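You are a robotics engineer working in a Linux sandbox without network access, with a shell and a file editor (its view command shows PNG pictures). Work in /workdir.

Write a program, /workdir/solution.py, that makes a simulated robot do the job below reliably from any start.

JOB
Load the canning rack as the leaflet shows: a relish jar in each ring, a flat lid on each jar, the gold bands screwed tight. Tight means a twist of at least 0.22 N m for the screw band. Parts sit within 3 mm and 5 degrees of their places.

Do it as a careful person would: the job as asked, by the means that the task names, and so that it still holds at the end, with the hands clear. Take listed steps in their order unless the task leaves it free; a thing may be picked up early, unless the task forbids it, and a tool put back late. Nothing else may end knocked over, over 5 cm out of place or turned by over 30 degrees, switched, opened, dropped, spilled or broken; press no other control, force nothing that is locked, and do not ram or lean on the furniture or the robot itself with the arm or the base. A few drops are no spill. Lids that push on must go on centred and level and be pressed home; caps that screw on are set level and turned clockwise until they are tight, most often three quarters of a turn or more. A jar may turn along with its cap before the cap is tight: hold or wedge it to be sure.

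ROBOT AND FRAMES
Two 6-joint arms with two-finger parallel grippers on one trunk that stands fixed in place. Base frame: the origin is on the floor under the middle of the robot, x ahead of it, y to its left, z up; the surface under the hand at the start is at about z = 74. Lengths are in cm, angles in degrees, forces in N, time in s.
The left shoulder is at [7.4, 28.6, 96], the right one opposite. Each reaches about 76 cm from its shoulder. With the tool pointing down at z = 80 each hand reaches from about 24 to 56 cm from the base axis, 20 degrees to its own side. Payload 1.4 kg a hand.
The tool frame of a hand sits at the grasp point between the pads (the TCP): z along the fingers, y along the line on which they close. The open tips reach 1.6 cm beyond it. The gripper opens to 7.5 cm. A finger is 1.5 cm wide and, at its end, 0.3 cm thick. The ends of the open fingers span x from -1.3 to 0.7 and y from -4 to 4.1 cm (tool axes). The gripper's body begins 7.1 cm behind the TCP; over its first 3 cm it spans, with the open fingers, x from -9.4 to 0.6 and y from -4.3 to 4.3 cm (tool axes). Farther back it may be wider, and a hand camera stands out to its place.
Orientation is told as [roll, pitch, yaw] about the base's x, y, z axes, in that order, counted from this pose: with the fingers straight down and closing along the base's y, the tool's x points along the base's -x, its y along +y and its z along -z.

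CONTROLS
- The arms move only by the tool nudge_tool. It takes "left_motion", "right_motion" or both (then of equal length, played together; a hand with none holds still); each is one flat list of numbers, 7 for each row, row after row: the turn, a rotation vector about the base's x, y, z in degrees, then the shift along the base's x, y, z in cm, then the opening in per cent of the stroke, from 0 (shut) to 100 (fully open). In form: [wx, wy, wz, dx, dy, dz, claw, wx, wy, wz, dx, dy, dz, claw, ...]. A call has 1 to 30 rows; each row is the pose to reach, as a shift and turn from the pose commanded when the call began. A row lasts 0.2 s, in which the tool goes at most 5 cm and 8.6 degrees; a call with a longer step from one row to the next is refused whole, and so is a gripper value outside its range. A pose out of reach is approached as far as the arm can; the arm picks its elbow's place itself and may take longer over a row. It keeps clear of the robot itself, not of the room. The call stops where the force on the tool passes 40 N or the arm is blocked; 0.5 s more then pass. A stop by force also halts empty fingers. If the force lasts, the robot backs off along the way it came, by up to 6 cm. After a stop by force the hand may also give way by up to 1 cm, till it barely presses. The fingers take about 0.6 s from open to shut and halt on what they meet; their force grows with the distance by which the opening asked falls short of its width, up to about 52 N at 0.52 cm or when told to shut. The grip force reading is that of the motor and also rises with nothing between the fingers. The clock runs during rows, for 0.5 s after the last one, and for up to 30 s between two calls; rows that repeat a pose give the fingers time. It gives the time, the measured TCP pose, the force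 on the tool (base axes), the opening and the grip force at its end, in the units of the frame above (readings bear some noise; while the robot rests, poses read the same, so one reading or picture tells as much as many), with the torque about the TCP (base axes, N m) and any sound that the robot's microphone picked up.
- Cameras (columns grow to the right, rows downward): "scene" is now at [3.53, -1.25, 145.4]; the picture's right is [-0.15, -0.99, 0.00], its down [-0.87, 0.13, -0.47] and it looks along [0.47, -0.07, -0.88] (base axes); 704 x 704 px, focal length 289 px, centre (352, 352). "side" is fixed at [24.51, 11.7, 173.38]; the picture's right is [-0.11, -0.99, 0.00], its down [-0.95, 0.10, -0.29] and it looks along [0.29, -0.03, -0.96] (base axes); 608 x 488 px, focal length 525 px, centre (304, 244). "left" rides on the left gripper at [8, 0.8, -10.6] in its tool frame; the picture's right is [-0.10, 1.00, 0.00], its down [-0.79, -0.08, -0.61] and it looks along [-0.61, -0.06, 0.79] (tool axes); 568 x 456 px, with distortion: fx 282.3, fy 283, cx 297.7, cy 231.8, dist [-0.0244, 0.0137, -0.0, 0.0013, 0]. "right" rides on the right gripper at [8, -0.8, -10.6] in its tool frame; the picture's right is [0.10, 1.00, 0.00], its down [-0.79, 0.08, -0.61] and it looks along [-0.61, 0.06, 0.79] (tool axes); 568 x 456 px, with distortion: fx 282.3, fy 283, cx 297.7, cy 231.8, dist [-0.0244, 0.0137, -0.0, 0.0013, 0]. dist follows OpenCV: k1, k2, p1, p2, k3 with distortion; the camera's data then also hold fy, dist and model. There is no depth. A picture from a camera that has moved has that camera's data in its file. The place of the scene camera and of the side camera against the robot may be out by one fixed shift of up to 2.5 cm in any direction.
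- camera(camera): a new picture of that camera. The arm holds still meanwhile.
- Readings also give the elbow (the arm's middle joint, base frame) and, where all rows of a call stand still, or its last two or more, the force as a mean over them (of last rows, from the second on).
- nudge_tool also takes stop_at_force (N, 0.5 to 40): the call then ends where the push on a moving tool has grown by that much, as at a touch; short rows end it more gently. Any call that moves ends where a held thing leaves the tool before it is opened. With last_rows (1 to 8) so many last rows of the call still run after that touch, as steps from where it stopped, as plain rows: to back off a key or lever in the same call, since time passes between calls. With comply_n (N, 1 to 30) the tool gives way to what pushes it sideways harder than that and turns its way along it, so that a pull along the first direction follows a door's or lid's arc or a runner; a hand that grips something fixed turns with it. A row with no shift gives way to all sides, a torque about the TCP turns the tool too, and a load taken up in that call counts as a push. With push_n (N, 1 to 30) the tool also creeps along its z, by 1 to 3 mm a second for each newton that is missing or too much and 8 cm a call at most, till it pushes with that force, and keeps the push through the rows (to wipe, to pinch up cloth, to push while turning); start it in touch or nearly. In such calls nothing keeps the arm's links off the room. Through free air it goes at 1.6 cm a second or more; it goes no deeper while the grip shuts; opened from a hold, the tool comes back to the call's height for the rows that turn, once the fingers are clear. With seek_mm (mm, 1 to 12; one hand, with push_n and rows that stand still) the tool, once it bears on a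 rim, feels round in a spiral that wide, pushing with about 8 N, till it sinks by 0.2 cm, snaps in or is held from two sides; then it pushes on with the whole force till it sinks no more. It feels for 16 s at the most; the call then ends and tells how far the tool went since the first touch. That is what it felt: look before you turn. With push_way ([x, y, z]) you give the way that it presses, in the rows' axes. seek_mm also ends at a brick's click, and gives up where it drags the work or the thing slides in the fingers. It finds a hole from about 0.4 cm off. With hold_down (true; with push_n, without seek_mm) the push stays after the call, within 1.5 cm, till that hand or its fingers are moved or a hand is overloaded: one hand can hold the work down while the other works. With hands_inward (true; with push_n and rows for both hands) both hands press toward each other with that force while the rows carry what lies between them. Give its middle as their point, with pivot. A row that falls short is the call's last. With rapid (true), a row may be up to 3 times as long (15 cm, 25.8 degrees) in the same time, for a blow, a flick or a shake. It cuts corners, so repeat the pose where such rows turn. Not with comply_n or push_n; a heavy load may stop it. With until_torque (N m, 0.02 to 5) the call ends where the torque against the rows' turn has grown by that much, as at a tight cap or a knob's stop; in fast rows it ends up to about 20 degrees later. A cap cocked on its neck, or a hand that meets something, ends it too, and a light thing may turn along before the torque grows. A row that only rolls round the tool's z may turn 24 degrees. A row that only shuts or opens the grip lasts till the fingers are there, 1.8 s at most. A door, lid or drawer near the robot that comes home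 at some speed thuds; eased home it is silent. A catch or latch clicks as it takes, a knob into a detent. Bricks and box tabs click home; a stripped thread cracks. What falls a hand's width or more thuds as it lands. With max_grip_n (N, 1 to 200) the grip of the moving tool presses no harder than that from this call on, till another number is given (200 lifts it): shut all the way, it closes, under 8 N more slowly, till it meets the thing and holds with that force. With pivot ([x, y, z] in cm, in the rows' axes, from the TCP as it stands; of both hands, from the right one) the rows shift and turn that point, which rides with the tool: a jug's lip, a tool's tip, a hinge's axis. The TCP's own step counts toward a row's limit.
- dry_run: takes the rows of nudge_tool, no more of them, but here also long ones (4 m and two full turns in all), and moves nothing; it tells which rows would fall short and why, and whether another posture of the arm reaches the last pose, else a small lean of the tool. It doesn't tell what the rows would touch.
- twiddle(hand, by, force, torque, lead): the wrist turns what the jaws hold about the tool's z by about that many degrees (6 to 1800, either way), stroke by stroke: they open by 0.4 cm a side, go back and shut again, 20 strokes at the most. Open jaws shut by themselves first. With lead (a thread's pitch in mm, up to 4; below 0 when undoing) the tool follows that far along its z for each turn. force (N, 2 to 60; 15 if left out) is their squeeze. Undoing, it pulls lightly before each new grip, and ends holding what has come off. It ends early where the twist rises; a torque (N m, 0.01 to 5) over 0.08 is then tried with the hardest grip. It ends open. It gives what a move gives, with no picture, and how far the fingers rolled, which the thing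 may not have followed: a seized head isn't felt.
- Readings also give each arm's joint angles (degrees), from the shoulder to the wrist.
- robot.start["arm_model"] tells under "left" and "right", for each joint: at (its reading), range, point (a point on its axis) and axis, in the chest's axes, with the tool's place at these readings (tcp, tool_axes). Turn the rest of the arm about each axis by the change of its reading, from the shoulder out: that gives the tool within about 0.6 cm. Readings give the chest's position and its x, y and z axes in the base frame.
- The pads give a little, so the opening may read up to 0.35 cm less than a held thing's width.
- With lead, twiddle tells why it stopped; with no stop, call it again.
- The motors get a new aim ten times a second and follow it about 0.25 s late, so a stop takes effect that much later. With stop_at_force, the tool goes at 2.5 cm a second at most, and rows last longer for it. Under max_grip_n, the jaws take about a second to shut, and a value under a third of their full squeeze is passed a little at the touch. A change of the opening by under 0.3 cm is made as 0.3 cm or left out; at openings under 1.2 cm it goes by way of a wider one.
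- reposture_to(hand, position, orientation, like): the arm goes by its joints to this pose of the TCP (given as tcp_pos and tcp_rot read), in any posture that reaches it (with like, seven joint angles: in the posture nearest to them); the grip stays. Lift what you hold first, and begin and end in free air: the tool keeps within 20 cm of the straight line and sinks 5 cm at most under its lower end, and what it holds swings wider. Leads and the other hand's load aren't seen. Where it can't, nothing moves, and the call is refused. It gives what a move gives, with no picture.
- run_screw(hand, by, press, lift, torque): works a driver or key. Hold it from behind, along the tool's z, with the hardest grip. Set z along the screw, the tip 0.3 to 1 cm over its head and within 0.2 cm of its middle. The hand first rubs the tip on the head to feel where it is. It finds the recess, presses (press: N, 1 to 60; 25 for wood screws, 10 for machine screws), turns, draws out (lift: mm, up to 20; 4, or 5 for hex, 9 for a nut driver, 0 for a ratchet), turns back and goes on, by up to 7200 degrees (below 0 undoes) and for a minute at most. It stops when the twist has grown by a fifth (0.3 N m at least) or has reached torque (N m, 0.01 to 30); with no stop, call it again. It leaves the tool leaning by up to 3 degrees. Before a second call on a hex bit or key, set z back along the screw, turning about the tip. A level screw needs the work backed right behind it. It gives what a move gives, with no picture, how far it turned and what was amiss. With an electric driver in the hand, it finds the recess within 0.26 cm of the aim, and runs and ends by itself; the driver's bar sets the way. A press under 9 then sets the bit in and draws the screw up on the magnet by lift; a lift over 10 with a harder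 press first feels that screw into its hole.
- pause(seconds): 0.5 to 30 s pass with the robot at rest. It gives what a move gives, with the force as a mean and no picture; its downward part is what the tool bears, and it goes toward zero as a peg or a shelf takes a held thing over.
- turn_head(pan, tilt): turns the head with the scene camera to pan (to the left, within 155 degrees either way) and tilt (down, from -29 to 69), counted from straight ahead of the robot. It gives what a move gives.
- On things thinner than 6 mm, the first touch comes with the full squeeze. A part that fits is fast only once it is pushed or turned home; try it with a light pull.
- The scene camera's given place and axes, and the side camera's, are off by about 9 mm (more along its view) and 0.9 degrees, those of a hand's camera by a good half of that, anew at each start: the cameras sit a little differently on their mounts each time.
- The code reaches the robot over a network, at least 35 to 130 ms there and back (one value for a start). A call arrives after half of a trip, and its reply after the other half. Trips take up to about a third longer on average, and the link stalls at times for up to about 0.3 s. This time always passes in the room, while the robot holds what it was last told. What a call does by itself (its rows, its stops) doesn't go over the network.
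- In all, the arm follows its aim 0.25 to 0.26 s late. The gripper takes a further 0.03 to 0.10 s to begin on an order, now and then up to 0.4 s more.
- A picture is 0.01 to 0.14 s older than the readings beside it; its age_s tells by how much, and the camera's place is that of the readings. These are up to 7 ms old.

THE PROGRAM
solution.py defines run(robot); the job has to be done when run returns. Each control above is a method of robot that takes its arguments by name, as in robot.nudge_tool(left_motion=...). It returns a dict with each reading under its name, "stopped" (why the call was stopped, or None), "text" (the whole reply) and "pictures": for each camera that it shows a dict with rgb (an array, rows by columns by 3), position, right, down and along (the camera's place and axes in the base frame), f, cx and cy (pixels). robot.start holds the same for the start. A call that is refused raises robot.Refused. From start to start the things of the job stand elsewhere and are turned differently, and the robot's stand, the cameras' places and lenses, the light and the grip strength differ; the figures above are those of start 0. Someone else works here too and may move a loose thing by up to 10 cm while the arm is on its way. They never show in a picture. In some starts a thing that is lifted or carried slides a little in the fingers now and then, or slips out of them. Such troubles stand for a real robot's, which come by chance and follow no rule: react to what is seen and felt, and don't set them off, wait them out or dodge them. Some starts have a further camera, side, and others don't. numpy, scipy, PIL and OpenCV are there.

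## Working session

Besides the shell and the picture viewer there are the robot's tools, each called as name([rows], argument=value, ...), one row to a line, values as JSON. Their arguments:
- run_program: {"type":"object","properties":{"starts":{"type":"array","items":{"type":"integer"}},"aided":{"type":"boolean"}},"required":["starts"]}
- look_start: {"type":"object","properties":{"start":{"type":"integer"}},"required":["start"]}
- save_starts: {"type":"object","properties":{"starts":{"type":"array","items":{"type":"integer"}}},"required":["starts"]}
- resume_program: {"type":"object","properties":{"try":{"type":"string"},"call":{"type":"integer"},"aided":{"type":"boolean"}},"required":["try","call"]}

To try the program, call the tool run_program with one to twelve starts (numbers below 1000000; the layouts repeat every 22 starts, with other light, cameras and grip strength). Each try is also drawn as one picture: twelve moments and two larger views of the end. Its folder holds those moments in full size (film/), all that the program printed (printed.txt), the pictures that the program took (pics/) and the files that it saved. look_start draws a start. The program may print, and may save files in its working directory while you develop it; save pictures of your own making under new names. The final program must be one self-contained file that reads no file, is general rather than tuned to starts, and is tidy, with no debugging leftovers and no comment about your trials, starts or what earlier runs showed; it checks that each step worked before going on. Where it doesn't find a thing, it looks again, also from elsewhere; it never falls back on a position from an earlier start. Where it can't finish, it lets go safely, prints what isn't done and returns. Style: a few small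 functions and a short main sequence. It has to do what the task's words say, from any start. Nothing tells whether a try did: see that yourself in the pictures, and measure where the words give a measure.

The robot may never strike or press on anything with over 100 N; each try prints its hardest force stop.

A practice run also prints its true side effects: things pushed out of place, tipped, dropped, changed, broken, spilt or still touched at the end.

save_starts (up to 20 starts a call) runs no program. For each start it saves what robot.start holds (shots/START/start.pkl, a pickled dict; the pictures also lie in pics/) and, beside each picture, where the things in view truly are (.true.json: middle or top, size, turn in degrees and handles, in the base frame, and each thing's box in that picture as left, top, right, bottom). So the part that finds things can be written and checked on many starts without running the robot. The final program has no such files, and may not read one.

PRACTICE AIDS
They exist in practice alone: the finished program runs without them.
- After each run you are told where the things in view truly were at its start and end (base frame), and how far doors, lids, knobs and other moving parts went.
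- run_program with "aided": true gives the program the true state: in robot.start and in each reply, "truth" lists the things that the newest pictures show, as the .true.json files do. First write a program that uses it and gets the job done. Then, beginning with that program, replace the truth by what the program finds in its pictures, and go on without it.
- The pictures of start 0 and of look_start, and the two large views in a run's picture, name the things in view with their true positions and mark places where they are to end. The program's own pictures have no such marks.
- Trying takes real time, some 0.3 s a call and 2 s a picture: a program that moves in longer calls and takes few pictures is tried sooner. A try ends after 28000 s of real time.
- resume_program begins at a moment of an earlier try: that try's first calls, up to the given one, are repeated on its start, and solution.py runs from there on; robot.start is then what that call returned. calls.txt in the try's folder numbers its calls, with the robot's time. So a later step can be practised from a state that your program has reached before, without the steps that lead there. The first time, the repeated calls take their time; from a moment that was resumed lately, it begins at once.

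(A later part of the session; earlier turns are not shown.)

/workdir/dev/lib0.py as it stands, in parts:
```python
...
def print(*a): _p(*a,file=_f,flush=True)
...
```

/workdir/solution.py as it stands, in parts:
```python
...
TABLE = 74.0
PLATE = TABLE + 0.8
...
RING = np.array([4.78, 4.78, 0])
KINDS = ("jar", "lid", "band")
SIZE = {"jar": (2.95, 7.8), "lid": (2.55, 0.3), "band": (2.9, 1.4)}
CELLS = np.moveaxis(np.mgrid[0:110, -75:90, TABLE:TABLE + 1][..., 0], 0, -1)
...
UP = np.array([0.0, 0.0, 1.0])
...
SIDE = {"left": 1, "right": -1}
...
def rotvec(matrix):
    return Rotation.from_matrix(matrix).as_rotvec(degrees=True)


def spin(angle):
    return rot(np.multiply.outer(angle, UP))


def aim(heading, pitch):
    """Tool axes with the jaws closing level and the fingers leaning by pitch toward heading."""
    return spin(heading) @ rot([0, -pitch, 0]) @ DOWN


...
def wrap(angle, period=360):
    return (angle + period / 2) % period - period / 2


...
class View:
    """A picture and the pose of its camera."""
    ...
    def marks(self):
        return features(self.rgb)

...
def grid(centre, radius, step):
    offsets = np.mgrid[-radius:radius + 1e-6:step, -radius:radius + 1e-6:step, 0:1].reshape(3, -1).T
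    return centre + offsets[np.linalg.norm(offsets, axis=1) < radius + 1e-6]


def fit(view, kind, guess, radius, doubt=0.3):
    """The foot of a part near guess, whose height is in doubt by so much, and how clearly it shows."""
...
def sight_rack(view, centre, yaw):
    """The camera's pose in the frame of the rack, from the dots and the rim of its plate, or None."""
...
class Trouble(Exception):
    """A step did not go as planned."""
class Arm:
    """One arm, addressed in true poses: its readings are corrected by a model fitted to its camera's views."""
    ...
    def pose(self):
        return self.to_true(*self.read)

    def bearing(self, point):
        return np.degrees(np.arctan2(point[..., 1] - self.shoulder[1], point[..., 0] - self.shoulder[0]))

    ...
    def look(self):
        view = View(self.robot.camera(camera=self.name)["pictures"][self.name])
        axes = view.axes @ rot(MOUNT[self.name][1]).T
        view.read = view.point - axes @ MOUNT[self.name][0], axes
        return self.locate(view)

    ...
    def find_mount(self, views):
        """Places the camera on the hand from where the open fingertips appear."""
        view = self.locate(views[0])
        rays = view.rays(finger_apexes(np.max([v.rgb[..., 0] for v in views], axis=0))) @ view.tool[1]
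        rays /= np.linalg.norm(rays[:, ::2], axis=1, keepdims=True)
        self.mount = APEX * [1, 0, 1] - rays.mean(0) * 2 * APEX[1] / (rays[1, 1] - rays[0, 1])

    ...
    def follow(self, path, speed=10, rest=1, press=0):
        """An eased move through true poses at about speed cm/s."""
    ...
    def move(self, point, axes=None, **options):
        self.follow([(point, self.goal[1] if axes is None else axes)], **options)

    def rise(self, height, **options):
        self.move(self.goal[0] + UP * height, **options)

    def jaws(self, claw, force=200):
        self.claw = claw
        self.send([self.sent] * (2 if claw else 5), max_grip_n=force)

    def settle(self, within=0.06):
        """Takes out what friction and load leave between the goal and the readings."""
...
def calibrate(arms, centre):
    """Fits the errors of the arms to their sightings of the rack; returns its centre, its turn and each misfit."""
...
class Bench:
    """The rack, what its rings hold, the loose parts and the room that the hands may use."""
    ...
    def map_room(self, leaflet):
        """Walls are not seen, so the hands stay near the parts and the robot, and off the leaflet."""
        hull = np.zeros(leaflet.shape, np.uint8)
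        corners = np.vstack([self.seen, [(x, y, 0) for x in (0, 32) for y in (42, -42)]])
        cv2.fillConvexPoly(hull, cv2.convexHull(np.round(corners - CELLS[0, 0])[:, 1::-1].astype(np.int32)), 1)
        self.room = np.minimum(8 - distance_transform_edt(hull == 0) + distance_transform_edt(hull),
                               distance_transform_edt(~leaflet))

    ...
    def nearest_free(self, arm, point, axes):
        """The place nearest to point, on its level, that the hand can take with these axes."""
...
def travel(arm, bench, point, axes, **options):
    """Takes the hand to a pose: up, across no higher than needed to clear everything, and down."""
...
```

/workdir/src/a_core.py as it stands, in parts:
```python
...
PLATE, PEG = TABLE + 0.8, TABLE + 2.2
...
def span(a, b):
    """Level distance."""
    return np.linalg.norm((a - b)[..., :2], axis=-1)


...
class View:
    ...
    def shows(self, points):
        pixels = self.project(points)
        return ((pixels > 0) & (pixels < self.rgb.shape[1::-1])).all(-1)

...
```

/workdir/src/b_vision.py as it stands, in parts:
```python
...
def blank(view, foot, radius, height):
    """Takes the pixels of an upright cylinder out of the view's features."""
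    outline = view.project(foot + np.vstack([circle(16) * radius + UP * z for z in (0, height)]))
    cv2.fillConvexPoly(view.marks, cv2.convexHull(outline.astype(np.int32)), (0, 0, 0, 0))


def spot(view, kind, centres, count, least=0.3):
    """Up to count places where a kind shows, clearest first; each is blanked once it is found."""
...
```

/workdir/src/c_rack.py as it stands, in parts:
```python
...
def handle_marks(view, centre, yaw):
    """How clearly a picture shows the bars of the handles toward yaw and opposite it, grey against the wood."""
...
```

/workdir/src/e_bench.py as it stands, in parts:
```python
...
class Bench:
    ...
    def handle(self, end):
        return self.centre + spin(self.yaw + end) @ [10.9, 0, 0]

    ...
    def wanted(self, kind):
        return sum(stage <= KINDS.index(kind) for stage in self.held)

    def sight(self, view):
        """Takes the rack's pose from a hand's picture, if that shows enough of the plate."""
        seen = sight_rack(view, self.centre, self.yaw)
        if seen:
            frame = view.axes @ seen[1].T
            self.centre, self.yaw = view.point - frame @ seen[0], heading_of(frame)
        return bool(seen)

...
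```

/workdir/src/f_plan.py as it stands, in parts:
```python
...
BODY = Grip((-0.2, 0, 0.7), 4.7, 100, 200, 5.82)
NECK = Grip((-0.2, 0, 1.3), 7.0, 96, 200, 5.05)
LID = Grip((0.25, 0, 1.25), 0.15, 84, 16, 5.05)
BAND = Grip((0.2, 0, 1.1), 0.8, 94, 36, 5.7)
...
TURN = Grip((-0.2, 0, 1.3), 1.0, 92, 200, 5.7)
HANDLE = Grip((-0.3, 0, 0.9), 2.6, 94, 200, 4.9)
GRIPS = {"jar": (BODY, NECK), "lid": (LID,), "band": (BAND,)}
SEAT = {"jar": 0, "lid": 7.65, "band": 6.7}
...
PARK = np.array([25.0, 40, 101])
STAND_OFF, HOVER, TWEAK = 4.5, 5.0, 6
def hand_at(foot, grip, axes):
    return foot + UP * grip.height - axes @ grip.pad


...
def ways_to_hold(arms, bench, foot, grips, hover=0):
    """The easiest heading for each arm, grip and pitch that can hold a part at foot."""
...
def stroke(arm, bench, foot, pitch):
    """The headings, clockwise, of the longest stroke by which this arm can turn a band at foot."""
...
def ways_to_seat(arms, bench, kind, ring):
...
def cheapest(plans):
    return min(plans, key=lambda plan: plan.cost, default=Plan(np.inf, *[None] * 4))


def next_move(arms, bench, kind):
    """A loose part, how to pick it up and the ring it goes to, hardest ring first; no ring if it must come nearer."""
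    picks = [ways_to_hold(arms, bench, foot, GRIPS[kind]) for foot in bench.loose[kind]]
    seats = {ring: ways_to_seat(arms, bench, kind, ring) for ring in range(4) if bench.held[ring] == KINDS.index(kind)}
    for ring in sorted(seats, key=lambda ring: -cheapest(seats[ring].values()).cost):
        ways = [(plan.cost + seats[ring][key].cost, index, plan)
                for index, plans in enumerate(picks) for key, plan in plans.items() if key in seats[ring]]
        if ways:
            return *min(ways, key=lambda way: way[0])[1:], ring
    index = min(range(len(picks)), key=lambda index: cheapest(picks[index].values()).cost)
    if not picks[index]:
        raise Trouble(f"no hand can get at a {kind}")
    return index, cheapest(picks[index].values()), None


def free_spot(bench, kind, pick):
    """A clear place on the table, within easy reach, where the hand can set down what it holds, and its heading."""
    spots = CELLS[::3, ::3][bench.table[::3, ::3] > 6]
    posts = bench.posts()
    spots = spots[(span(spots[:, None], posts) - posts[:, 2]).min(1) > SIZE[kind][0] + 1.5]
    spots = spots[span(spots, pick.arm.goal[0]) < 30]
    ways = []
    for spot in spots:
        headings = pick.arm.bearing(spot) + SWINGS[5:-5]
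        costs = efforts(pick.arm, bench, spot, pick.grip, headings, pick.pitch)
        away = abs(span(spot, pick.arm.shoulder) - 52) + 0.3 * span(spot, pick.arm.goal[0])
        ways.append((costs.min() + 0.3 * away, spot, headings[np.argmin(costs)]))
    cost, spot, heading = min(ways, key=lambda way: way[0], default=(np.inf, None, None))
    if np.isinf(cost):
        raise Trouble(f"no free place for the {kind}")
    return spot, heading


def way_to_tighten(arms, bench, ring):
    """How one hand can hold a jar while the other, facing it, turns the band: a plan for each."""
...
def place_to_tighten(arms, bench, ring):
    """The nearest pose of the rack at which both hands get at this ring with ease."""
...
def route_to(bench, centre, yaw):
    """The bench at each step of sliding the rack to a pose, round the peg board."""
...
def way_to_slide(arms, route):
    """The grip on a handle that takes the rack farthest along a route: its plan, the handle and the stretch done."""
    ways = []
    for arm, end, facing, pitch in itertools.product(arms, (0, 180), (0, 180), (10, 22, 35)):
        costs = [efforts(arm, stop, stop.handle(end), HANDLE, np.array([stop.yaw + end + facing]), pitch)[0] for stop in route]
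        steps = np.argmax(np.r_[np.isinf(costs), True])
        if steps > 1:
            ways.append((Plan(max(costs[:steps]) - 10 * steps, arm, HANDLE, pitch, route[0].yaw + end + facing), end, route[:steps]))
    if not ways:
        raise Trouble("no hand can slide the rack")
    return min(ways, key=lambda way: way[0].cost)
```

```bash
cd /workdir && sed -i 's/(0, 180), (0, 180), (10, 22, 35))/(0, 180), (0, 180), (0, 10, 20, 33))/' src/f_plan.py && cat > src/g_skills.py <<'E'


# ---------------------------------------------------------------- looking about

LEVEL = {"rack": PLATE, "band": TABLE, "jar": TABLE, "lid": PEG}
LEAST = {"rack": 0.42, "band": 0.33, "jar": 0.38, "lid": 0.45}
SHARP = {"band": 0.3, "jar": 0.12, "lid": 0.15}
FIELD = grid(np.array([45.0, 10, 0]), 70, 0.7)


class Head:
    """The scene camera; its place is put right once the rack's is known."""

    def __init__(self, robot):
        self.robot, self.error = robot, np.zeros(3)

    def look(self):
        view = View(self.robot.camera(camera="scene")["pictures"]["scene"])
        view.point = view.point + self.error
        return view

    def find_rack(self):
        for pan, tilt in ((0, 60), (25, 55), (-25, 55), (0, 45)):
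            self.robot.turn_head(pan=pan, tilt=tilt)
            view = self.look()
            for centre in spot(view, "rack", FIELD + UP * PLATE, 1, LEAST["rack"]):
                return view, centre
        raise Trouble("the rack is not to be seen")


def park(arm, bench, aside=False):
    point, axes = (PARK - [0, 25, 0], aim(-90 * arm.side, 10)) if aside else (PARK, aim(0, 10))
    if span(arm.goal[0], point * [1, arm.side, 1]) > 3:
        travel(arm, bench, point * [1, arm.side, 1], axes)


def look_down(arm, bench, point, heading, pitch=20, height=19):
    """A picture of a point from a hand above it."""
    axes = aim(heading, pitch)
    camera = point + spin(heading) @ [-height * np.tan(np.radians(pitch + 14)), 0, height]
    travel(arm, bench, bench.nearest_free(arm, camera - axes @ arm.mount, axes), axes, rest=3)
    return arm.look()


def learn_arms(arms, bench):
    """Lets each hand view the rack from several sides and fits the arms to that; returns the rack's pose."""
    views = []
    for arm in arms:
        own = [look_down(arm, bench, bench.centre, arm.bearing(bench.centre) + swing * arm.side, pitch, height)
               for swing, pitch, height in ((55, 15, 21), (0, 5, 25), (0, 35, 17), (-55, 15, 21), (-65, 45, 15))]
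        park(arm, bench)
        arm.find_mount(own)
        sightings = [(view, sight_rack(view, bench.centre, bench.yaw)) for view in own]
        arm.sightings = [(*view.read, *seen) for view, seen in sightings if seen]
        views += [(view, seen) for view, seen in sightings if seen]
    if min(len(arm.sightings) for arm in arms) < 3:
        raise Trouble("the hands do not see the rack")
    centre, yaw, misfits = calibrate(arms, bench.centre)
    if misfits.max() > 8:
        raise Trouble("the rack has moved")
    for view, seen in views:
        view.point, view.axes = centre + spin(yaw) @ seen[0], spin(yaw) @ seen[1]
    return centre, max((yaw, yaw + 90), key=lambda turn: sum(handle_marks(view, centre, turn) for view, _ in views))


def note_parts(view, bench, cells):
    """Brings the list of loose parts up to date from a picture; returns those that it shows."""
    free = map_coordinates(bench.table, (cells - CELLS[0, 0]).T[:2], order=0) > 0
    cells = cells[free & (span(cells, bench.centre) > 11)] * [1, 1, 0]
    blank(view, bench.centre, 11, 0)
    for ring in np.flatnonzero(bench.held):
        blank(view, bench.ring(ring), 3.5, 8.5)
    whole, found = copy.copy(view), {}
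    whole.marks = view.marks.copy()
    for kind in ("band", "jar", "lid"):
        rough = spot(view, kind, cells + UP * LEVEL[kind], bench.wanted(kind), LEAST[kind])
        found[kind] = [fit(whole, kind, foot, 0.8, 0.03)[0] for foot in rough]
        unseen = [foot for foot in bench.loose[kind] if all(span(foot, other) > 4.5 for other in found[kind])]
        bench.loose[kind] = (found[kind] + sorted(unseen, key=view.shows))[:bench.wanted(kind)]
    bench.map_room()
    return found


def survey(head, arms, bench, kind):
    """Looks for the loose parts from the head, then with a hand out of its view, then from the hands."""
    for aside in (None, *arms):
        for arm in arms:
            park(arm, bench, arm is aside)
        note_parts(head.look(), bench, FIELD)
        if len(bench.loose[kind]) == bench.wanted(kind):
            break
    for point in sorted(CELLS[::15, ::15][bench.table[::15, ::15] > 2], key=lambda point: span(point, bench.centre))[:12]:
        if not bench.loose[kind]:
            arm, other = sorted(arms, key=lambda arm: span(point, arm.shoulder))
            park(other, bench)
            note_parts(look_down(arm, bench, point, arm.bearing(point), 15, 24), bench, grid(point, 20, 0.5))
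    if not bench.loose[kind]:
        raise Trouble(f"no loose {kind} is to be seen")


def refit(view, kind, guess, radius, doubt=0.25):
    foot, score = fit(view, kind, guess, radius, doubt)
    if score < SHARP[kind]:
        raise Trouble(f"the {kind} is not where it should be")
    return foot


# ---------------------------------------------------------------- picking up and putting down

def stand_off(plan, foot, **options):
    axes = aim(plan.heading, plan.pitch)
    return hand_at(foot, plan.grip, axes) - axes[:, 2] * STAND_OFF, axes


def grasp(plan, foot):
    """From standing off, moves the open jaws round a part and shuts them."""
    arm, axes = plan.arm, aim(plan.heading, plan.pitch)
    arm.follow([stand_off(plan, foot), (hand_at(foot, plan.grip, axes), axes)], speed=4, rest=2)
    arm.settle()
    shut(arm, plan.grip)


def shut(arm, grip):
    arm.jaws(0, grip.force)
    if abs(arm.width - grip.width) > 0.4:
        raise Trouble(f"the {arm.name} hand has not got a proper hold")


def let_go(arm, claw):
    arm.jaws(claw)
    arm.load = None
    arm.move(arm.goal[0] - arm.goal[1][:, 2] * STAND_OFF, speed=6, rest=3)


def find_again(bench, kind, foot, plan):
    """Looks at a loose part from close by; returns where it stands now, or None if it has gone."""
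    arm = plan.arm
    arm.jaws(plan.grip.claw)
    found = note_parts(look_down(arm, bench, foot, plan.heading), bench, grid(foot, 16, 0.5))[kind]
    bench.loose[kind] = [other for other in bench.loose[kind] if other is not foot]
    return next((other for other in found if span(other, foot) < 4.5), None)


def pick_up(bench, kind, foot, plan):
    arm = plan.arm
    travel(arm, bench, *stand_off(plan, foot), rest=2)
    arm.settle(0.15)
    bench.loose[kind] = [other for other in bench.loose[kind] if other is not foot]
    foot = refit(arm.look(), kind, foot, 1.5)
    grasp(plan, foot)
    point, axes = arm.goal
    arm.load = kind, (foot - point) @ axes, axes.T
    if kind == "lid" and foot[2] > PEG - 0.6:
        bench.pegs.append(foot)
    arm.move(point + UP * 1.5 - axes[:, 2] * [1, 1, 0] * (kind == "jar"), speed=5)


def set_down(arm, bench, foot, heading, plan):
    """Stands what the hand holds on the table."""
    kind, held, _ = arm.load
    axes = aim(heading, plan.pitch)
    travel(arm, bench, foot + UP * 1.5 - axes @ held, axes)
    arm.settle(0.2)
    arm.rise(-1.6, speed=3, rest=2)
    let_go(arm, plan.grip.claw)
    bench.loose[kind].append(foot)


def bring_over(arm, bench, ring, axes):
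    """Holds the load over its ring and looks at both; returns where the load's foot is to go."""
    kind, held, upright = arm.load
    travel(arm, bench, bench.ring(ring) + UP * (SEAT[kind] + HOVER) - axes @ held, axes, rest=2)
    arm.settle(0.15)
    view = arm.look()
    bench.sight(view)
    point, axes = view.tool
    arm.load = kind, (refit(view, kind, point + axes @ held, 1.0) - point) @ axes, upright
    foot = bench.ring(ring)
    if kind != "jar":
        under = KINDS[KINDS.index(kind) - 1]
        foot[:2] = refit(view, under, foot + UP * SEAT[under], 1.0, 0.03)[:2]
    return foot + UP * SEAT[kind]


def lower(arm, foot, gap):
    """Lowers the load till it is exactly over foot, with a gap left."""
    point = foot - arm.goal[1] @ arm.load[1]
    arm.follow([(point + UP * max(gap, HOVER - 1), arm.goal[1]), (point + UP * gap, arm.goal[1])], speed=5, rest=2)
    arm.settle(0.04)


def lag(arm):
    return arm.pose[0][2] - arm.goal[0][2]


def seat_jar(arm, bench, ring, plan):
    for _ in range(3):
        lower(arm, bring_over(arm, bench, ring, aim(plan.heading, plan.pitch)), 3.7)
        arm.rise(-3.8, speed=3, rest=2)
        if lag(arm) < 0.8:
            return let_go(arm, BODY.claw)
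    raise Trouble("the jar does not go into its ring")


def seat_lid(arm, bench, ring, plan):
    foot = bring_over(arm, bench, ring, aim(plan.heading, plan.pitch))
    lower(arm, foot, 1.2)
    lower(arm, foot, 0.3) if False else None
    arm.rise(-0.95, speed=2, rest=2)
    let_go(arm, LID.claw)
    refit(arm.look(), "lid", foot, 0.5)


def swing(arm, foot, grip, pitch, start, end, **options):
    """Turns the hand about the upright axis through foot."""
    headings = np.linspace(start, end, int(abs(end - start) / 6) + 2)
    arm.follow([(hand_at(foot, grip, axes), axes) for axes in aim(headings, pitch)], **options)


def seat_band(arm, bench, ring, plan):
    """Sets the band on its jar and runs it down the thread, stroke by stroke."""
    foot = bring_over(arm, bench, ring, aim(plan.heading, plan.pitch))
    start, *_, end = stroke(arm, bench, foot, plan.pitch)
    lower(arm, foot, 1.8)
    grip, turned = BAND._replace(pad=arm.load[1], height=0), 0
    while turned < 600:
        level = foot + UP * max(0.5 - turned / 900, 0)
        if turned:
            arm.jaws(BAND.claw)
            grip, arm.load = BAND, None
            swing(arm, level, grip, plan.pitch, end, start, speed=15)
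            arm.settle(0.1)
            shut(arm, grip)
        arm.move(hand_at(level, grip, arm.goal[1]), speed=2, press=5)
        swing(arm, level, grip, plan.pitch, start, end, speed=15, press=5)
        arm.move(arm.goal[0])
        turned += start - end
    let_go(arm, BAND.claw)
    refit(arm.look(), "band", foot, 0.8)


def load_next(head, arms, bench):
    """Takes the next part to its place on the rack, or nearer if it is out of easy reach."""
    kind = KINDS[min(bench.held)]
    if not bench.loose[kind]:
        survey(head, arms, bench, kind)
    index, plan, ring = next_move(arms, bench, kind)
    arm = plan.arm
    park(arms[arms[0] is arm], bench)
    foot = find_again(bench, kind, bench.loose[kind][index], plan)
    if foot is None:
        return
    plan, seat = plan_for(arm, bench, kind, foot, ring)
    pick_up(bench, kind, foot, plan)
    if seat is None:
        return set_down(arm, bench, *free_spot(bench, kind, plan), plan)
    {"jar": seat_jar, "lid": seat_lid, "band": seat_band}[kind](arm, bench, ring, seat)
    bench.held[ring] += 1


# ---------------------------------------------------------------- tightening

def take_hold(bench, ring, plan, height):
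    """Looks at a ring's band from above, then grips its jar or the band."""
    arm = plan.arm
    arm.jaws(plan.grip.claw)
    top = bench.ring(ring) + UP * SEAT["band"]
    foot = refit(look_down(arm, bench, top, plan.heading, 30, 13), "band", top, 2) - UP * (SEAT["band"] - height)
    travel(arm, bench, *stand_off(plan, foot), rest=2)
    arm.settle(0.15)
    grasp(plan, foot)
    return foot


def tighten(bench, ring, hold, turn):
    """One hand holds the jar, gently enough to let it slip before the thread strips; the other turns the band."""
    take_hold(bench, ring, hold, 0)
    start, end = turn.heading + TWEAK, turn.heading - TWEAK
    foot, firm = take_hold(bench, ring, turn._replace(heading=start), SEAT["band"]), 0
    for _ in range(45):
        before = turn.arm.twist
        swing(turn.arm, foot, TURN, turn.pitch, start, end, speed=2, rest=3)
        firm += turn.arm.twist - before > 0.35
        if firm == 2:
            break
        turn.arm.jaws(TURN.claw)
        swing(turn.arm, foot, TURN, turn.pitch, end, start, speed=4)
        shut(turn.arm, TURN)
    for plan in (turn, hold):
        let_go(plan.arm, plan.grip.claw)
    for plan in (turn, hold):
        park(plan.arm, bench)
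    if firm < 2:
        raise Trouble("the band does not get tight")


def slide_rack(arms, bench, centre, yaw):
    """Slides the rack over the table by a handle, in as many holds as that takes."""
    for _ in range(6):
        if span(centre, bench.centre) < 1.5 and abs(wrap(yaw - bench.yaw)) < 6:
            return
        plan, end, route = way_to_slide(arms, route_to(bench, centre, yaw))
        arm, facing = plan.arm, plan.heading - bench.yaw
        park(arms[arms[0] is arm], bench)
        arm.jaws(HANDLE.claw)
        find_loaded_rack(arm, bench)
        plan = plan._replace(heading=bench.yaw + facing)
        travel(arm, bench, *stand_off(plan, bench.handle(end)))
        grasp(plan, bench.handle(end))
        turns = [aim(stop.yaw + facing, plan.pitch) for stop in route]
        arm.follow([(hand_at(stop.handle(end), HANDLE, axes), axes) for stop, axes in zip(route, turns)][1:], speed=3, rest=2)
        arm.settle(0.6)
        arm.trim = np.zeros(6)
        arm.move(*arm.pose)
        bench.centre, bench.yaw = route[-1].centre, route[-1].yaw
        let_go(arm, HANDLE.claw)
        find_loaded_rack(arm, bench)
        park(arm, bench)


def find_loaded_rack(arm, bench):
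    """Takes the rack's pose from its plate or, failing that, from its bands."""
    view = look_down(arm, bench, bench.centre, arm.bearing(bench.centre), 12, 26)
    if not bench.sight(view):
        rings = np.array([bench.ring(i) for i in range(4)])
        tops = np.array([refit(view, "band", ring + UP * SEAT["band"], 3, 0.1) for ring in rings])
        turn = ((tops - tops.mean(0)) @ [1, 1j, 0] * ((rings - bench.centre) @ [1, -1j, 0])).sum()
        bench.centre, bench.yaw = tops.mean(0) - UP * SEAT["band"], bench.yaw + np.degrees(np.angle(turn))


def tighten_next(arms, bench):
    """Tightens the band that the hands get at best; if they get at none, slides the rack to where they do."""
    ways = {ring: way_to_tighten(arms, bench, ring) for ring in range(4) if bench.held[ring] == 3}
    ring = min(ways, key=lambda ring: ways[ring][0].cost)
    if ways[ring][0].cost > 10:
        farthest = max(ways, key=lambda ring: sum(span(bench.ring(ring), arm.shoulder) for arm in arms))
        return slide_rack(arms, bench, *place_to_tighten(arms, bench, farthest))
    park(ways[ring][1].arm, bench)
    tighten(bench, ring, *ways[ring])
    bench.held[ring] = 4


# ---------------------------------------------------------------- the job

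def prepare(head, arms):
    """Clears the view, finds the rack and learns the errors of the arms and the head."""
    for arm in arms:
        arm.move(PARK * [1, arm.side, 1], aim(0, 10), speed=18)
    centre, yaw = learn_arms(arms, Bench(*head.find_rack()))
    view, seen = head.find_rack()
    if span(centre, seen) > 7:
        raise Trouble("the rack has moved")
    head.error = centre - seen
    view.point += head.error
    return Bench(view, centre, yaw)


def back_off(arms, bench):
    """After trouble: puts down what is held, lets go and takes the hands away."""
    for arm in sorted(arms, key=lambda arm: -arm.pose[0][2]):
        arm.sent, arm.goal, arm.trim = arm.read, arm.pose, np.zeros(6)
        if span(arm.goal[0], PARK * [1, arm.side, 1]) > 3:
            let_go(arm, 94)
            park(arm, bench)


def run(robot):
    head, arms = Head(robot), [Arm(robot, name) for name in SIDE]
    bench = prepare(head, arms)
    for _ in range(30):
        try:
            if min(bench.held) < 3:
                load_next(head, arms, bench)
            elif min(bench.held) < 4:
                tighten_next(arms, bench)
            else:
                slide_rack(arms, bench, *bench.home)
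                break
        except Trouble as trouble:
            print(trouble)
            back_off(arms, bench)
    for arm in arms:
        park(arm, bench)
E
python3 - <<'E'
s=open('/workdir/src/g_skills.py').read()
s=s.replace("    lower(arm, foot, 0.3) if False else None\n","").replace("def stand_off(plan, foot, **options)","def stand_off(plan, foot)")
open('/workdir/src/g_skills.py','w').write(s)
s=open('/workdir/src/f_plan.py').read()
a=s.index('def next_move');b=s.index('def free_spot')
s=s[:a]+'''def easiest_pair(picks, seats):
    """The cost, pick and seating of the easiest way that keeps one grip for both."""
    pairs = [(picks[key].cost + seats[key].cost, picks[key], seats[key]) for key in picks if key in seats]
    return min(pairs, key=lambda pair: pair[0], default=(np.inf, cheapest(picks.values()), None))


def next_move(arms, bench, kind):
    """A loose part, how to pick it up and the ring it is for, hardest ring first."""
    picks = [ways_to_hold(arms, bench, foot, GRIPS[kind]) for foot in bench.loose[kind]]
    seats = {ring: ways_to_seat(arms, bench, kind, ring) for ring in range(4) if bench.held[ring] == KINDS.index(kind)}
    for ring in sorted(seats, key=lambda ring: -cheapest(seats[ring].values()).cost):
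        pairs = [easiest_pair(plans, seats[ring]) for plans in picks]
        index = np.argmin([pair[0] for pair in pairs])
        if pairs[index][2]:
            return index, pairs[index][1], ring
    index = np.argmin([cheapest(plans.values()).cost for plans in picks])
    if not picks[index]:
        raise Trouble(f"no hand can get at a {kind}")
    return index, cheapest(picks[index].values()), ring


def plan_for(arm, bench, kind, foot, ring):
    """How this arm picks a part up and seats it; no seating if the part has to be brought nearer first."""
    picks = ways_to_hold([arm], bench, foot, GRIPS[kind])
    if not picks:
        raise Trouble(f"the {arm.name} hand cannot get at the {kind}")
    return easiest_pair(picks, ways_to_seat([arm], bench, kind, ring))[1:]


'''+s[b:]
open('/workdir/src/f_plan.py','w').write(s)
E
cat > dev/dbg.py <<'E'


import pickle, traceback, sys, time
np.set_printoptions(precision=2,suppress=True,linewidth=200)
_f=open('out.txt','w');LOG=[];TRUTH=[];CLOCK=[0,0];KNOWN={};STATE={}
NAMES={'jar':'relish jar','lid':'flat lid','band':'screw band','rack':'canning rack'}
def log(*a): print(f'[{CLOCK[1]} {CLOCK[0]:.0f}s]',*a,file=_f,flush=True)
_print=print
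class Spy:
    def __init__(s,robot): s.r=robot;s.start=robot.start;s.Refused=robot.Refused
    def __getattr__(s,n):
        def call(**k):
            r=getattr(s.r,n)(**k);CLOCK[1]+=1
            if 'time_s' in r: CLOCK[0]=r['time_s']
            if 'truth' in r and r['truth']: TRUTH[:]=r['truth']
            extra=[l for l in r['text'].split('\n') if l and not l.startswith(('left_','right_','time_s','chest','head')) and 'joints allow' not in l]
            if n=='nudge_tool' and (r['stopped'] or extra): log('   !!',r['stopped'],*extra)
            return r
        return call
def keep(view,tag,**kw):
    d={k:v for k,v in view.__dict__.items() if k not in('marks','rgb')};d['rgb']=cv2.imencode('.png',view.rgb.astype(np.uint8))[1].tobytes()
    view.index=len(LOG);LOG.append(dict(tag=tag,view=d,truth=list(TRUTH),call=CLOCK[1],fits=[],**kw))
def dump():
    if sys.exc_info()[0]: traceback.print_exc(file=_f)
    pickle.dump(LOG,open('log.pkl','wb'))
def true_of(kind,p,T=None):
    T=[t for t in (TRUTH if T is None else T) if t['name']==NAMES[kind]]
    if not T: return None
    t=dict(min(T,key=lambda t:np.linalg.norm(np.array(t['centre'])-UP*SIZE[kind][1]/2-p)));t['foot']=np.array(t['centre'])-UP*({'jar':3.9,'lid':.15,'band':.7,'rack':1.8}[kind]);return t
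def ps(p): return f'{p.arm.name[0]}{"N" if p.grip is NECK else ""} p{p.pitch} h{p.heading:.0f} c{p.cost:.1f}' if p else None
def stack(ring):
    b=STATE['bench'];r=true_of('rack',UP);o=''
    if not r: return 'no rack'
    y=b.yaw+wrap(r['yaw']-b.yaw,90);c=r['foot']+spin(y+90*ring)@RING;base=c
    for k in KINDS:
        t=true_of(k,c+UP*SEAT[k])
        if t and span(t['foot'],c)<4: o+=f" {k} {t['foot']-base*[1,1,0]-UP*(PLATE+SEAT[k])} y{t['yaw']:.0f} t{t['tilt']}";base=t['foot'] if k=='jar' else base
    return o+f" rack {r['foot'][:2]} {r['yaw']:.0f}"
def hook(name,before=None,after=None,cls=None):
    f=getattr(cls,name) if cls else globals()[name]
    def g(*a,**k):
        if before: before(*a,**k)
        r=f(*a,**k)
        if after: after(r,*a,**k)
        return r
    setattr(cls,name,g) if cls else globals().__setitem__(name,g)
def caller():
    return '/'.join([f.name for f in traceback.extract_stack() if f.name not in('g','caller','<lambda>','look','look_down','run','<listcomp>','<module>','load_next')][-1:])
hook('look',after=lambda v,a:keep(v,caller(),arm=a.name,load=a.load,rack=STATE.get('bench') and (STATE['bench'].centre,STATE['bench'].yaw,list(STATE['bench'].held))),cls=Arm)
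hook('look',after=lambda v,a:keep(v,'scene'),cls=Head)
def _fit(r,view,kind,guess,radius,doubt=.3):
    if hasattr(view,'index'): LOG[view.index]['fits'].append((kind,guess,radius,doubt,*r))
    if doubt!=.03 or radius!=.8:
        t=true_of(kind,r[0]);log(f'   fit#{view.index} {kind} moved {r[0]-guess} s{r[1]:.2f}',(f"err {r[0]-t['foot']} t{t['tilt']}" if t else ''))
hook('fit',after=_fit)
def _sight(r,b,v):
    t=true_of('rack',UP);log(f'   sight#{v.index}',r,(f"err {b.centre-t['foot']} {wrap(b.yaw-t['yaw'],180):.1f}" if t else ''))
hook('sight',after=_sight,cls=Bench)
def _note(r,v,b,c):
    o=''
    for k in KINDS:
        for f in r[k]:
            t=true_of(k,f);o+=f' {k[0]}({f[0]:.0f},{f[1]:.0f})'+(f"{span(f,t['foot']):.1f}" if t else '?')
    log(f' note#{v.index}',o,[len(b.loose[k]) for k in KINDS])
hook('note_parts',after=_note)
hook('calibrate',after=lambda r,arms,c:log('cal',r[0],round(r[1]),r[2],*[a.mount for a in arms]))
def _prep(b,h,arms):
    STATE.update(bench=b,head=h,arms=arms);t=true_of('rack',UP);log('bench',b.centre,round(b.yaw),'head',h.error,t and (t['foot'],t['yaw']))
hook('prepare',after=_prep)
hook('next_move',after=lambda r,arms,b,k:log('NEXT',k,b.loose[k][r[0]],ps(r[1]),'ring',r[2]))
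hook('plan_for',after=lambda r,*a:log(' plan',ps(r[0]),'->',ps(r[1])))
hook('shut',after=lambda r,a,g:log(f'   shut w{a.width} trim{a.trim[:3]}'))
hook('bring_over',after=lambda r,a,b,ring,ax:(STATE.update(ring=ring),log('   over: held',a.load[1],'target-ring',r-b.ring(ring))))
hook('lower',after=lambda r,a,f,g:log('   low',stack(STATE['ring'])))
for n in('seat_jar','seat_lid','seat_band'): hook(n,after=lambda r,a,b,ring,p:log(' SEATED',stack(ring)))
hook('swing',after=lambda r,a,f,g,p,s,e,**k:s>e and log(f'   swing {s-e:.0f} miss {a.pose[0]-a.goal[0]} {rotvec(a.pose[1]@a.goal[1].T)} tw{a.twist}',stack(STATE['ring'])))
hook('tighten',before=lambda b,ring,h,t:(STATE.update(ring=ring),log('TIGHTEN',ring,ps(h),ps(t))),after=lambda r,b,ring,h,t:log(' TIGHT',stack(ring)))
hook('take_hold',after=lambda r,b,ring,p,h:log(f'   hold tw{p.arm.twist}',stack(ring)))
hook('way_to_slide',after=lambda r,arms,route:log('SLIDE',ps(r[0]),r[1],route[0].centre,round(route[0].yaw),'->',r[2][-1].centre,round(r[2][-1].yaw)))
hook('set_down',before=lambda a,b,f,h,p:log(' SETDOWN',f))
def _back(*a):
    log('TROUBLE',sys.exc_info()[1],'@',[f.name for f in traceback.extract_tb(sys.exc_info()[2]) if f.name!='g'][1:]);STATE['n']=STATE.get('n',0)+1
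    if STATE['n']>MAX_TROUBLE: raise SystemError('too much trouble')
hook('back_off',before=_back)
MAX_TROUBLE=3
_run=run
def run(robot):
    t0=time.time()
    try:
        robot=Spy(robot);_run(robot)
    except Exception: traceback.print_exc(file=_f)
    finally:
        try:
            if 'head' in STATE:
                STATE['head'].look()
                for i in range(4): log('END',i,STATE['bench'].held[i],stack(i))
        finally: log('real',round(time.time()-t0));dump()
E
cat > dev/build.sh <<'E'
cd /workdir && cat src/*.py dev/dbg.py "$@" > solution.py && python3 -m py_compile solution.py && wc -l solution.py
E
sh dev/build.sh; python3 -m pyflakes solution.py 2>&1 | head
```

```text
1278 solution.py
python3.13: No module named pyflakes
```

run_program(starts=[1,0,13], aided=true)

```text
start 1: the program ran to its end; ended at 219 s after 122 calls; force stops 1, the hardest at 40 N; side effects: none; picture: runs/017_start1/film.png
truly, at the start (base frame, cm): canning rack middle [39.0, 12.0, 76.6], turned -88.0 degrees; relish jar middle [42.5, 43.0, 77.9], turned 112.0 degrees; flat lid middle [25.9, -9.6, 76.4], turned -101.0 degrees; relish jar middle [54.9, 44.2, 77.9], turned -173.0 degrees; flat lid middle [24.3, -18.1, 76.4], turned -101.0 degrees; relish jar middle [32.6, 30.0, 77.9], turned 137.0 degrees; flat lid middle [34.1, -11.1, 76.4], turned -101.0 degrees; relish jar middle [53.8, 31.5, 77.9], turned 34.0 degrees; flat lid middle [32.5, -19.6, 76.4], turned -101.0 degrees; screw band middle [43.0, -9.0, 74.7], turned -90.0 degrees; screw band middle [46.6, -17.3, 74.7], turned -85.0 degrees; screw band middle [54.9, -6.8, 74.7], turned 86.0 degrees; screw band middle [63.6, -14.1, 74.7], turned 141.0 degrees; peg board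 middle [29.2, -14.6, 75.1], turned -101.0 degrees; white pizza box lid flap middle [37.5, -31.9, 74.1], turned to 0.0 degrees (shut 90.0, open 0.0); white pizza box left lid wing middle [27.4, -42.2, 74.1], turned to 0.0 degrees (shut 90.0, open 0.0)
truly, at the end (base frame, cm): canning rack middle [39.0, 11.9, 76.6], turned -88.0 degrees; relish jar middle [37.9, 20.1, 80.1], turned 58.0 degrees; flat lid middle [25.9, -9.6, 76.4], turned -101.0 degrees; relish jar middle [55.4, 44.1, 77.9], turned -177.0 degrees; flat lid middle [24.3, -18.1, 76.4], turned -101.0 degrees; relish jar middle [43.7, 7.4, 78.7], turned 106.0 degrees; flat lid middle [34.1, -11.1, 76.4], turned -101.0 degrees; relish jar middle [53.8, 31.5, 77.9], turned 34.0 degrees; flat lid middle [32.5, -19.6, 76.4], turned -101.0 degrees; screw band middle [43.0, -9.0, 74.7], turned -90.0 degrees; screw band middle [46.6, -17.3, 74.7], turned -85.0 degrees; screw band middle [54.9, -6.8, 74.7], turned 86.0 degrees; screw band middle [63.6, -14.1, 74.7], turned 141.0 degrees; white pizza box left lid wing middle [27.4, -42.2, 74.1], turned to 0.0 degrees (shut 90.0, open 0.0); canning leaflet middle [70.0, 16.9, 87.3], turned -89.0 degrees; white pizza box lid middle [37.5, -42.5, 74.1], turned to 0.0 degrees (shut 90.0, open 0.0)
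truly, parts that move: white pizza box lid flap turns from 90 (shut) to 0 (open) degrees: 0 at the start, 0 to 0 on the way, 0 at the end; white pizza box left lid wing turns from 90 (shut) to 0 (open) degrees: 0 at the start, 0 to 0 on the way, 0 at the end; white pizza box lid turns from 90 (shut) to 0 (open) degrees: 0 at the start, 0 to 0 on the way, 0 at the end
something holds the left hand back
something holds the left hand back
something holds the left hand back

start 0: the program ran to its end; ended at 48 s after 26 calls; force stops 0; side effects: none; picture: runs/017_start0/film.png
truly, at the start (base frame, cm): canning rack middle [57.5, 0.4, 76.6], turned -138.0 degrees; relish jar middle [54.5, 22.4, 77.9], turned 130.0 degrees; flat lid middle [29.4, -5.8, 76.4], turned -131.0 degrees; relish jar middle [65.8, 25.9, 77.9], turned 83.0 degrees; flat lid middle [23.8, -12.3, 76.4], turned -131.0 degrees; relish jar middle [38.2, 7.5, 77.9], turned -98.0 degrees; flat lid middle [35.7, -11.3, 76.4], turned -131.0 degrees; relish jar middle [76.9, 13.0, 77.9], turned -154.0 degrees; flat lid middle [30.1, -17.8, 76.4], turned -131.0 degrees; screw band middle [48.0, -18.1, 74.7], turned 134.0 degrees; screw band middle [33.1, -27.4, 74.7], turned -138.0 degrees; screw band middle [55.4, -31.4, 74.7], turned -160.0 degrees; screw band middle [41.8, -33.6, 74.7], turned 142.0 degrees; peg board middle [29.7, -11.8, 75.1], turned -131.0 degrees; white pizza box lid flap middle [21.6, -31.4, 74.1], turned to 0.0 degrees (shut 90.0, open 0.0); white pizza box lid middle [14.1, -38.9, 74.1], turned to 0.0 degrees (shut 90.0, open 0.0)
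truly, at the end (base frame, cm): canning rack middle [57.5, 0.4, 76.6], turned -138.0 degrees; relish jar middle [54.5, 22.4, 77.9], turned 130.0 degrees; flat lid middle [29.4, -5.8, 76.4], turned -131.0 degrees; relish jar middle [65.8, 25.9, 77.9], turned 83.0 degrees; flat lid middle [23.8, -12.3, 76.4], turned -131.0 degrees; relish jar middle [38.2, 7.5, 77.9], turned -98.0 degrees; flat lid middle [35.7, -11.3, 76.4], turned -131.0 degrees; relish jar middle [76.9, 13.0, 77.9], turned -154.0 degrees; flat lid middle [30.1, -17.8, 76.4], turned -131.0 degrees; screw band middle [48.0, -18.1, 74.7], turned 134.0 degrees; screw band middle [33.1, -27.4, 74.7], turned -138.0 degrees; screw band middle [55.4, -31.4, 74.7], turned -160.0 degrees; screw band middle [41.8, -33.6, 74.7], turned 142.0 degrees; white pizza box right lid wing middle [21.4, -45.8, 74.1], turned to 0.0 degrees (shut 90.0, open 0.0); white pizza box lid flap middle [21.6, -31.4, 74.1], turned to 0.0 degrees (shut 90.0, open 0.0); white pizza box lid middle [14.1, -38.9, 74.1], turned to 0.0 degrees (shut 90.0, open 0.0)
truly, parts that move: white pizza box lid flap turns from 90 (shut) to 0 (open) degrees: 0 at the start, 0 to 0 on the way, 0 at the end; white pizza box lid turns from 90 (shut) to 0 (open) degrees: 0 at the start, 0 to 0 on the way, 0 at the end; white pizza box right lid wing turns from 90 (shut) to 0 (open) degrees: 0 at the start, 0 to 0 on the way, 0 at the end

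start 13: the program ran to its end; ended at 478 s after 262 calls; force stops 0; side effects: none; picture: runs/017_start13/film.png
truly, at the start (base frame, cm): canning rack middle [37.3, 7.5, 76.6], turned -3.0 degrees; relish jar middle [33.6, 42.1, 77.9], turned -47.0 degrees; flat lid middle [25.0, -11.2, 76.4], turned -97.0 degrees; relish jar middle [35.4, 26.9, 77.9], turned 15.0 degrees; flat lid middle [23.9, -19.7, 76.4], turned -97.0 degrees; relish jar middle [44.4, 25.9, 77.9], turned -9.0 degrees; flat lid middle [33.3, -12.2, 76.4], turned -97.0 degrees; relish jar middle [53.5, 30.3, 77.9], turned -89.0 degrees; flat lid middle [32.2, -20.7, 76.4], turned -97.0 degrees; screw band middle [46.7, -10.7, 74.7], turned -89.0 degrees; screw band middle [56.9, -3.9, 74.7], turned -152.0 degrees; screw band middle [62.7, -19.0, 74.7], turned 149.0 degrees; screw band middle [48.9, -21.2, 74.7], turned 138.0 degrees; peg board middle [28.6, -16.0, 75.1], turned -97.0 degrees; white pizza box lid flap middle [37.5, -31.9, 74.1], turned to 0.0 degrees (shut 90.0, open 0.0); white pizza box lid middle [37.5, -42.5, 74.1], turned to 0.0 degrees (shut 90.0, open 0.0)
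truly, at the end (base frame, cm): canning rack middle [36.8, 7.8, 76.6], turned -3.0 degrees; relish jar middle [41.6, 12.4, 78.7], turned -64.0 degrees; flat lid middle [25.0, -11.2, 76.4], turned -97.0 degrees; relish jar middle [31.7, 3.5, 78.7], turned -24.0 degrees; flat lid middle [23.9, -19.7, 76.4], turned -97.0 degrees; relish jar middle [41.1, 2.7, 78.7], turned -41.0 degrees; flat lid middle [33.3, -12.2, 76.4], turned -97.0 degrees; relish jar middle [53.5, 30.3, 77.9], turned -89.0 degrees; flat lid middle [32.2, -20.7, 76.4], turned -97.0 degrees; screw band middle [46.7, -10.7, 74.7], turned -89.0 degrees; screw band middle [56.9, -3.9, 74.7], turned -152.0 degrees; screw band middle [62.7, -19.0, 74.7], turned 149.0 degrees; screw band middle [48.9, -21.2, 74.7], turned 138.0 degrees; white pizza box left lid wing middle [27.4, -42.2, 74.1], turned to 0.0 degrees (shut 90.0, open 0.0); white pizza box lid middle [37.5, -42.5, 74.1], turned to 0.0 degrees (shut 90.0, open 0.0); white pizza box left back ear middle [26.5, -53.6, 74.1], turned to 0.0 degrees (shut 90.0, open 0.0)
truly, parts that move: white pizza box lid flap turns from 90 (shut) to 0 (open) degrees: 0 at the start, 0 to 0 on the way, 0 at the end; white pizza box lid turns from 90 (shut) to 0 (open) degrees: 0 at the start, 0 to 0 on the way, 0 at the end; white pizza box left lid wing turns from 90 (shut) to 0 (open) degrees: 0 at the start, 0 to 0 on the way, 0 at the end; white pizza box left back ear turns from 90 (shut) to 0 (open) degrees: 0 at the start, 0 to 0 on the way, 0 at the end
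```

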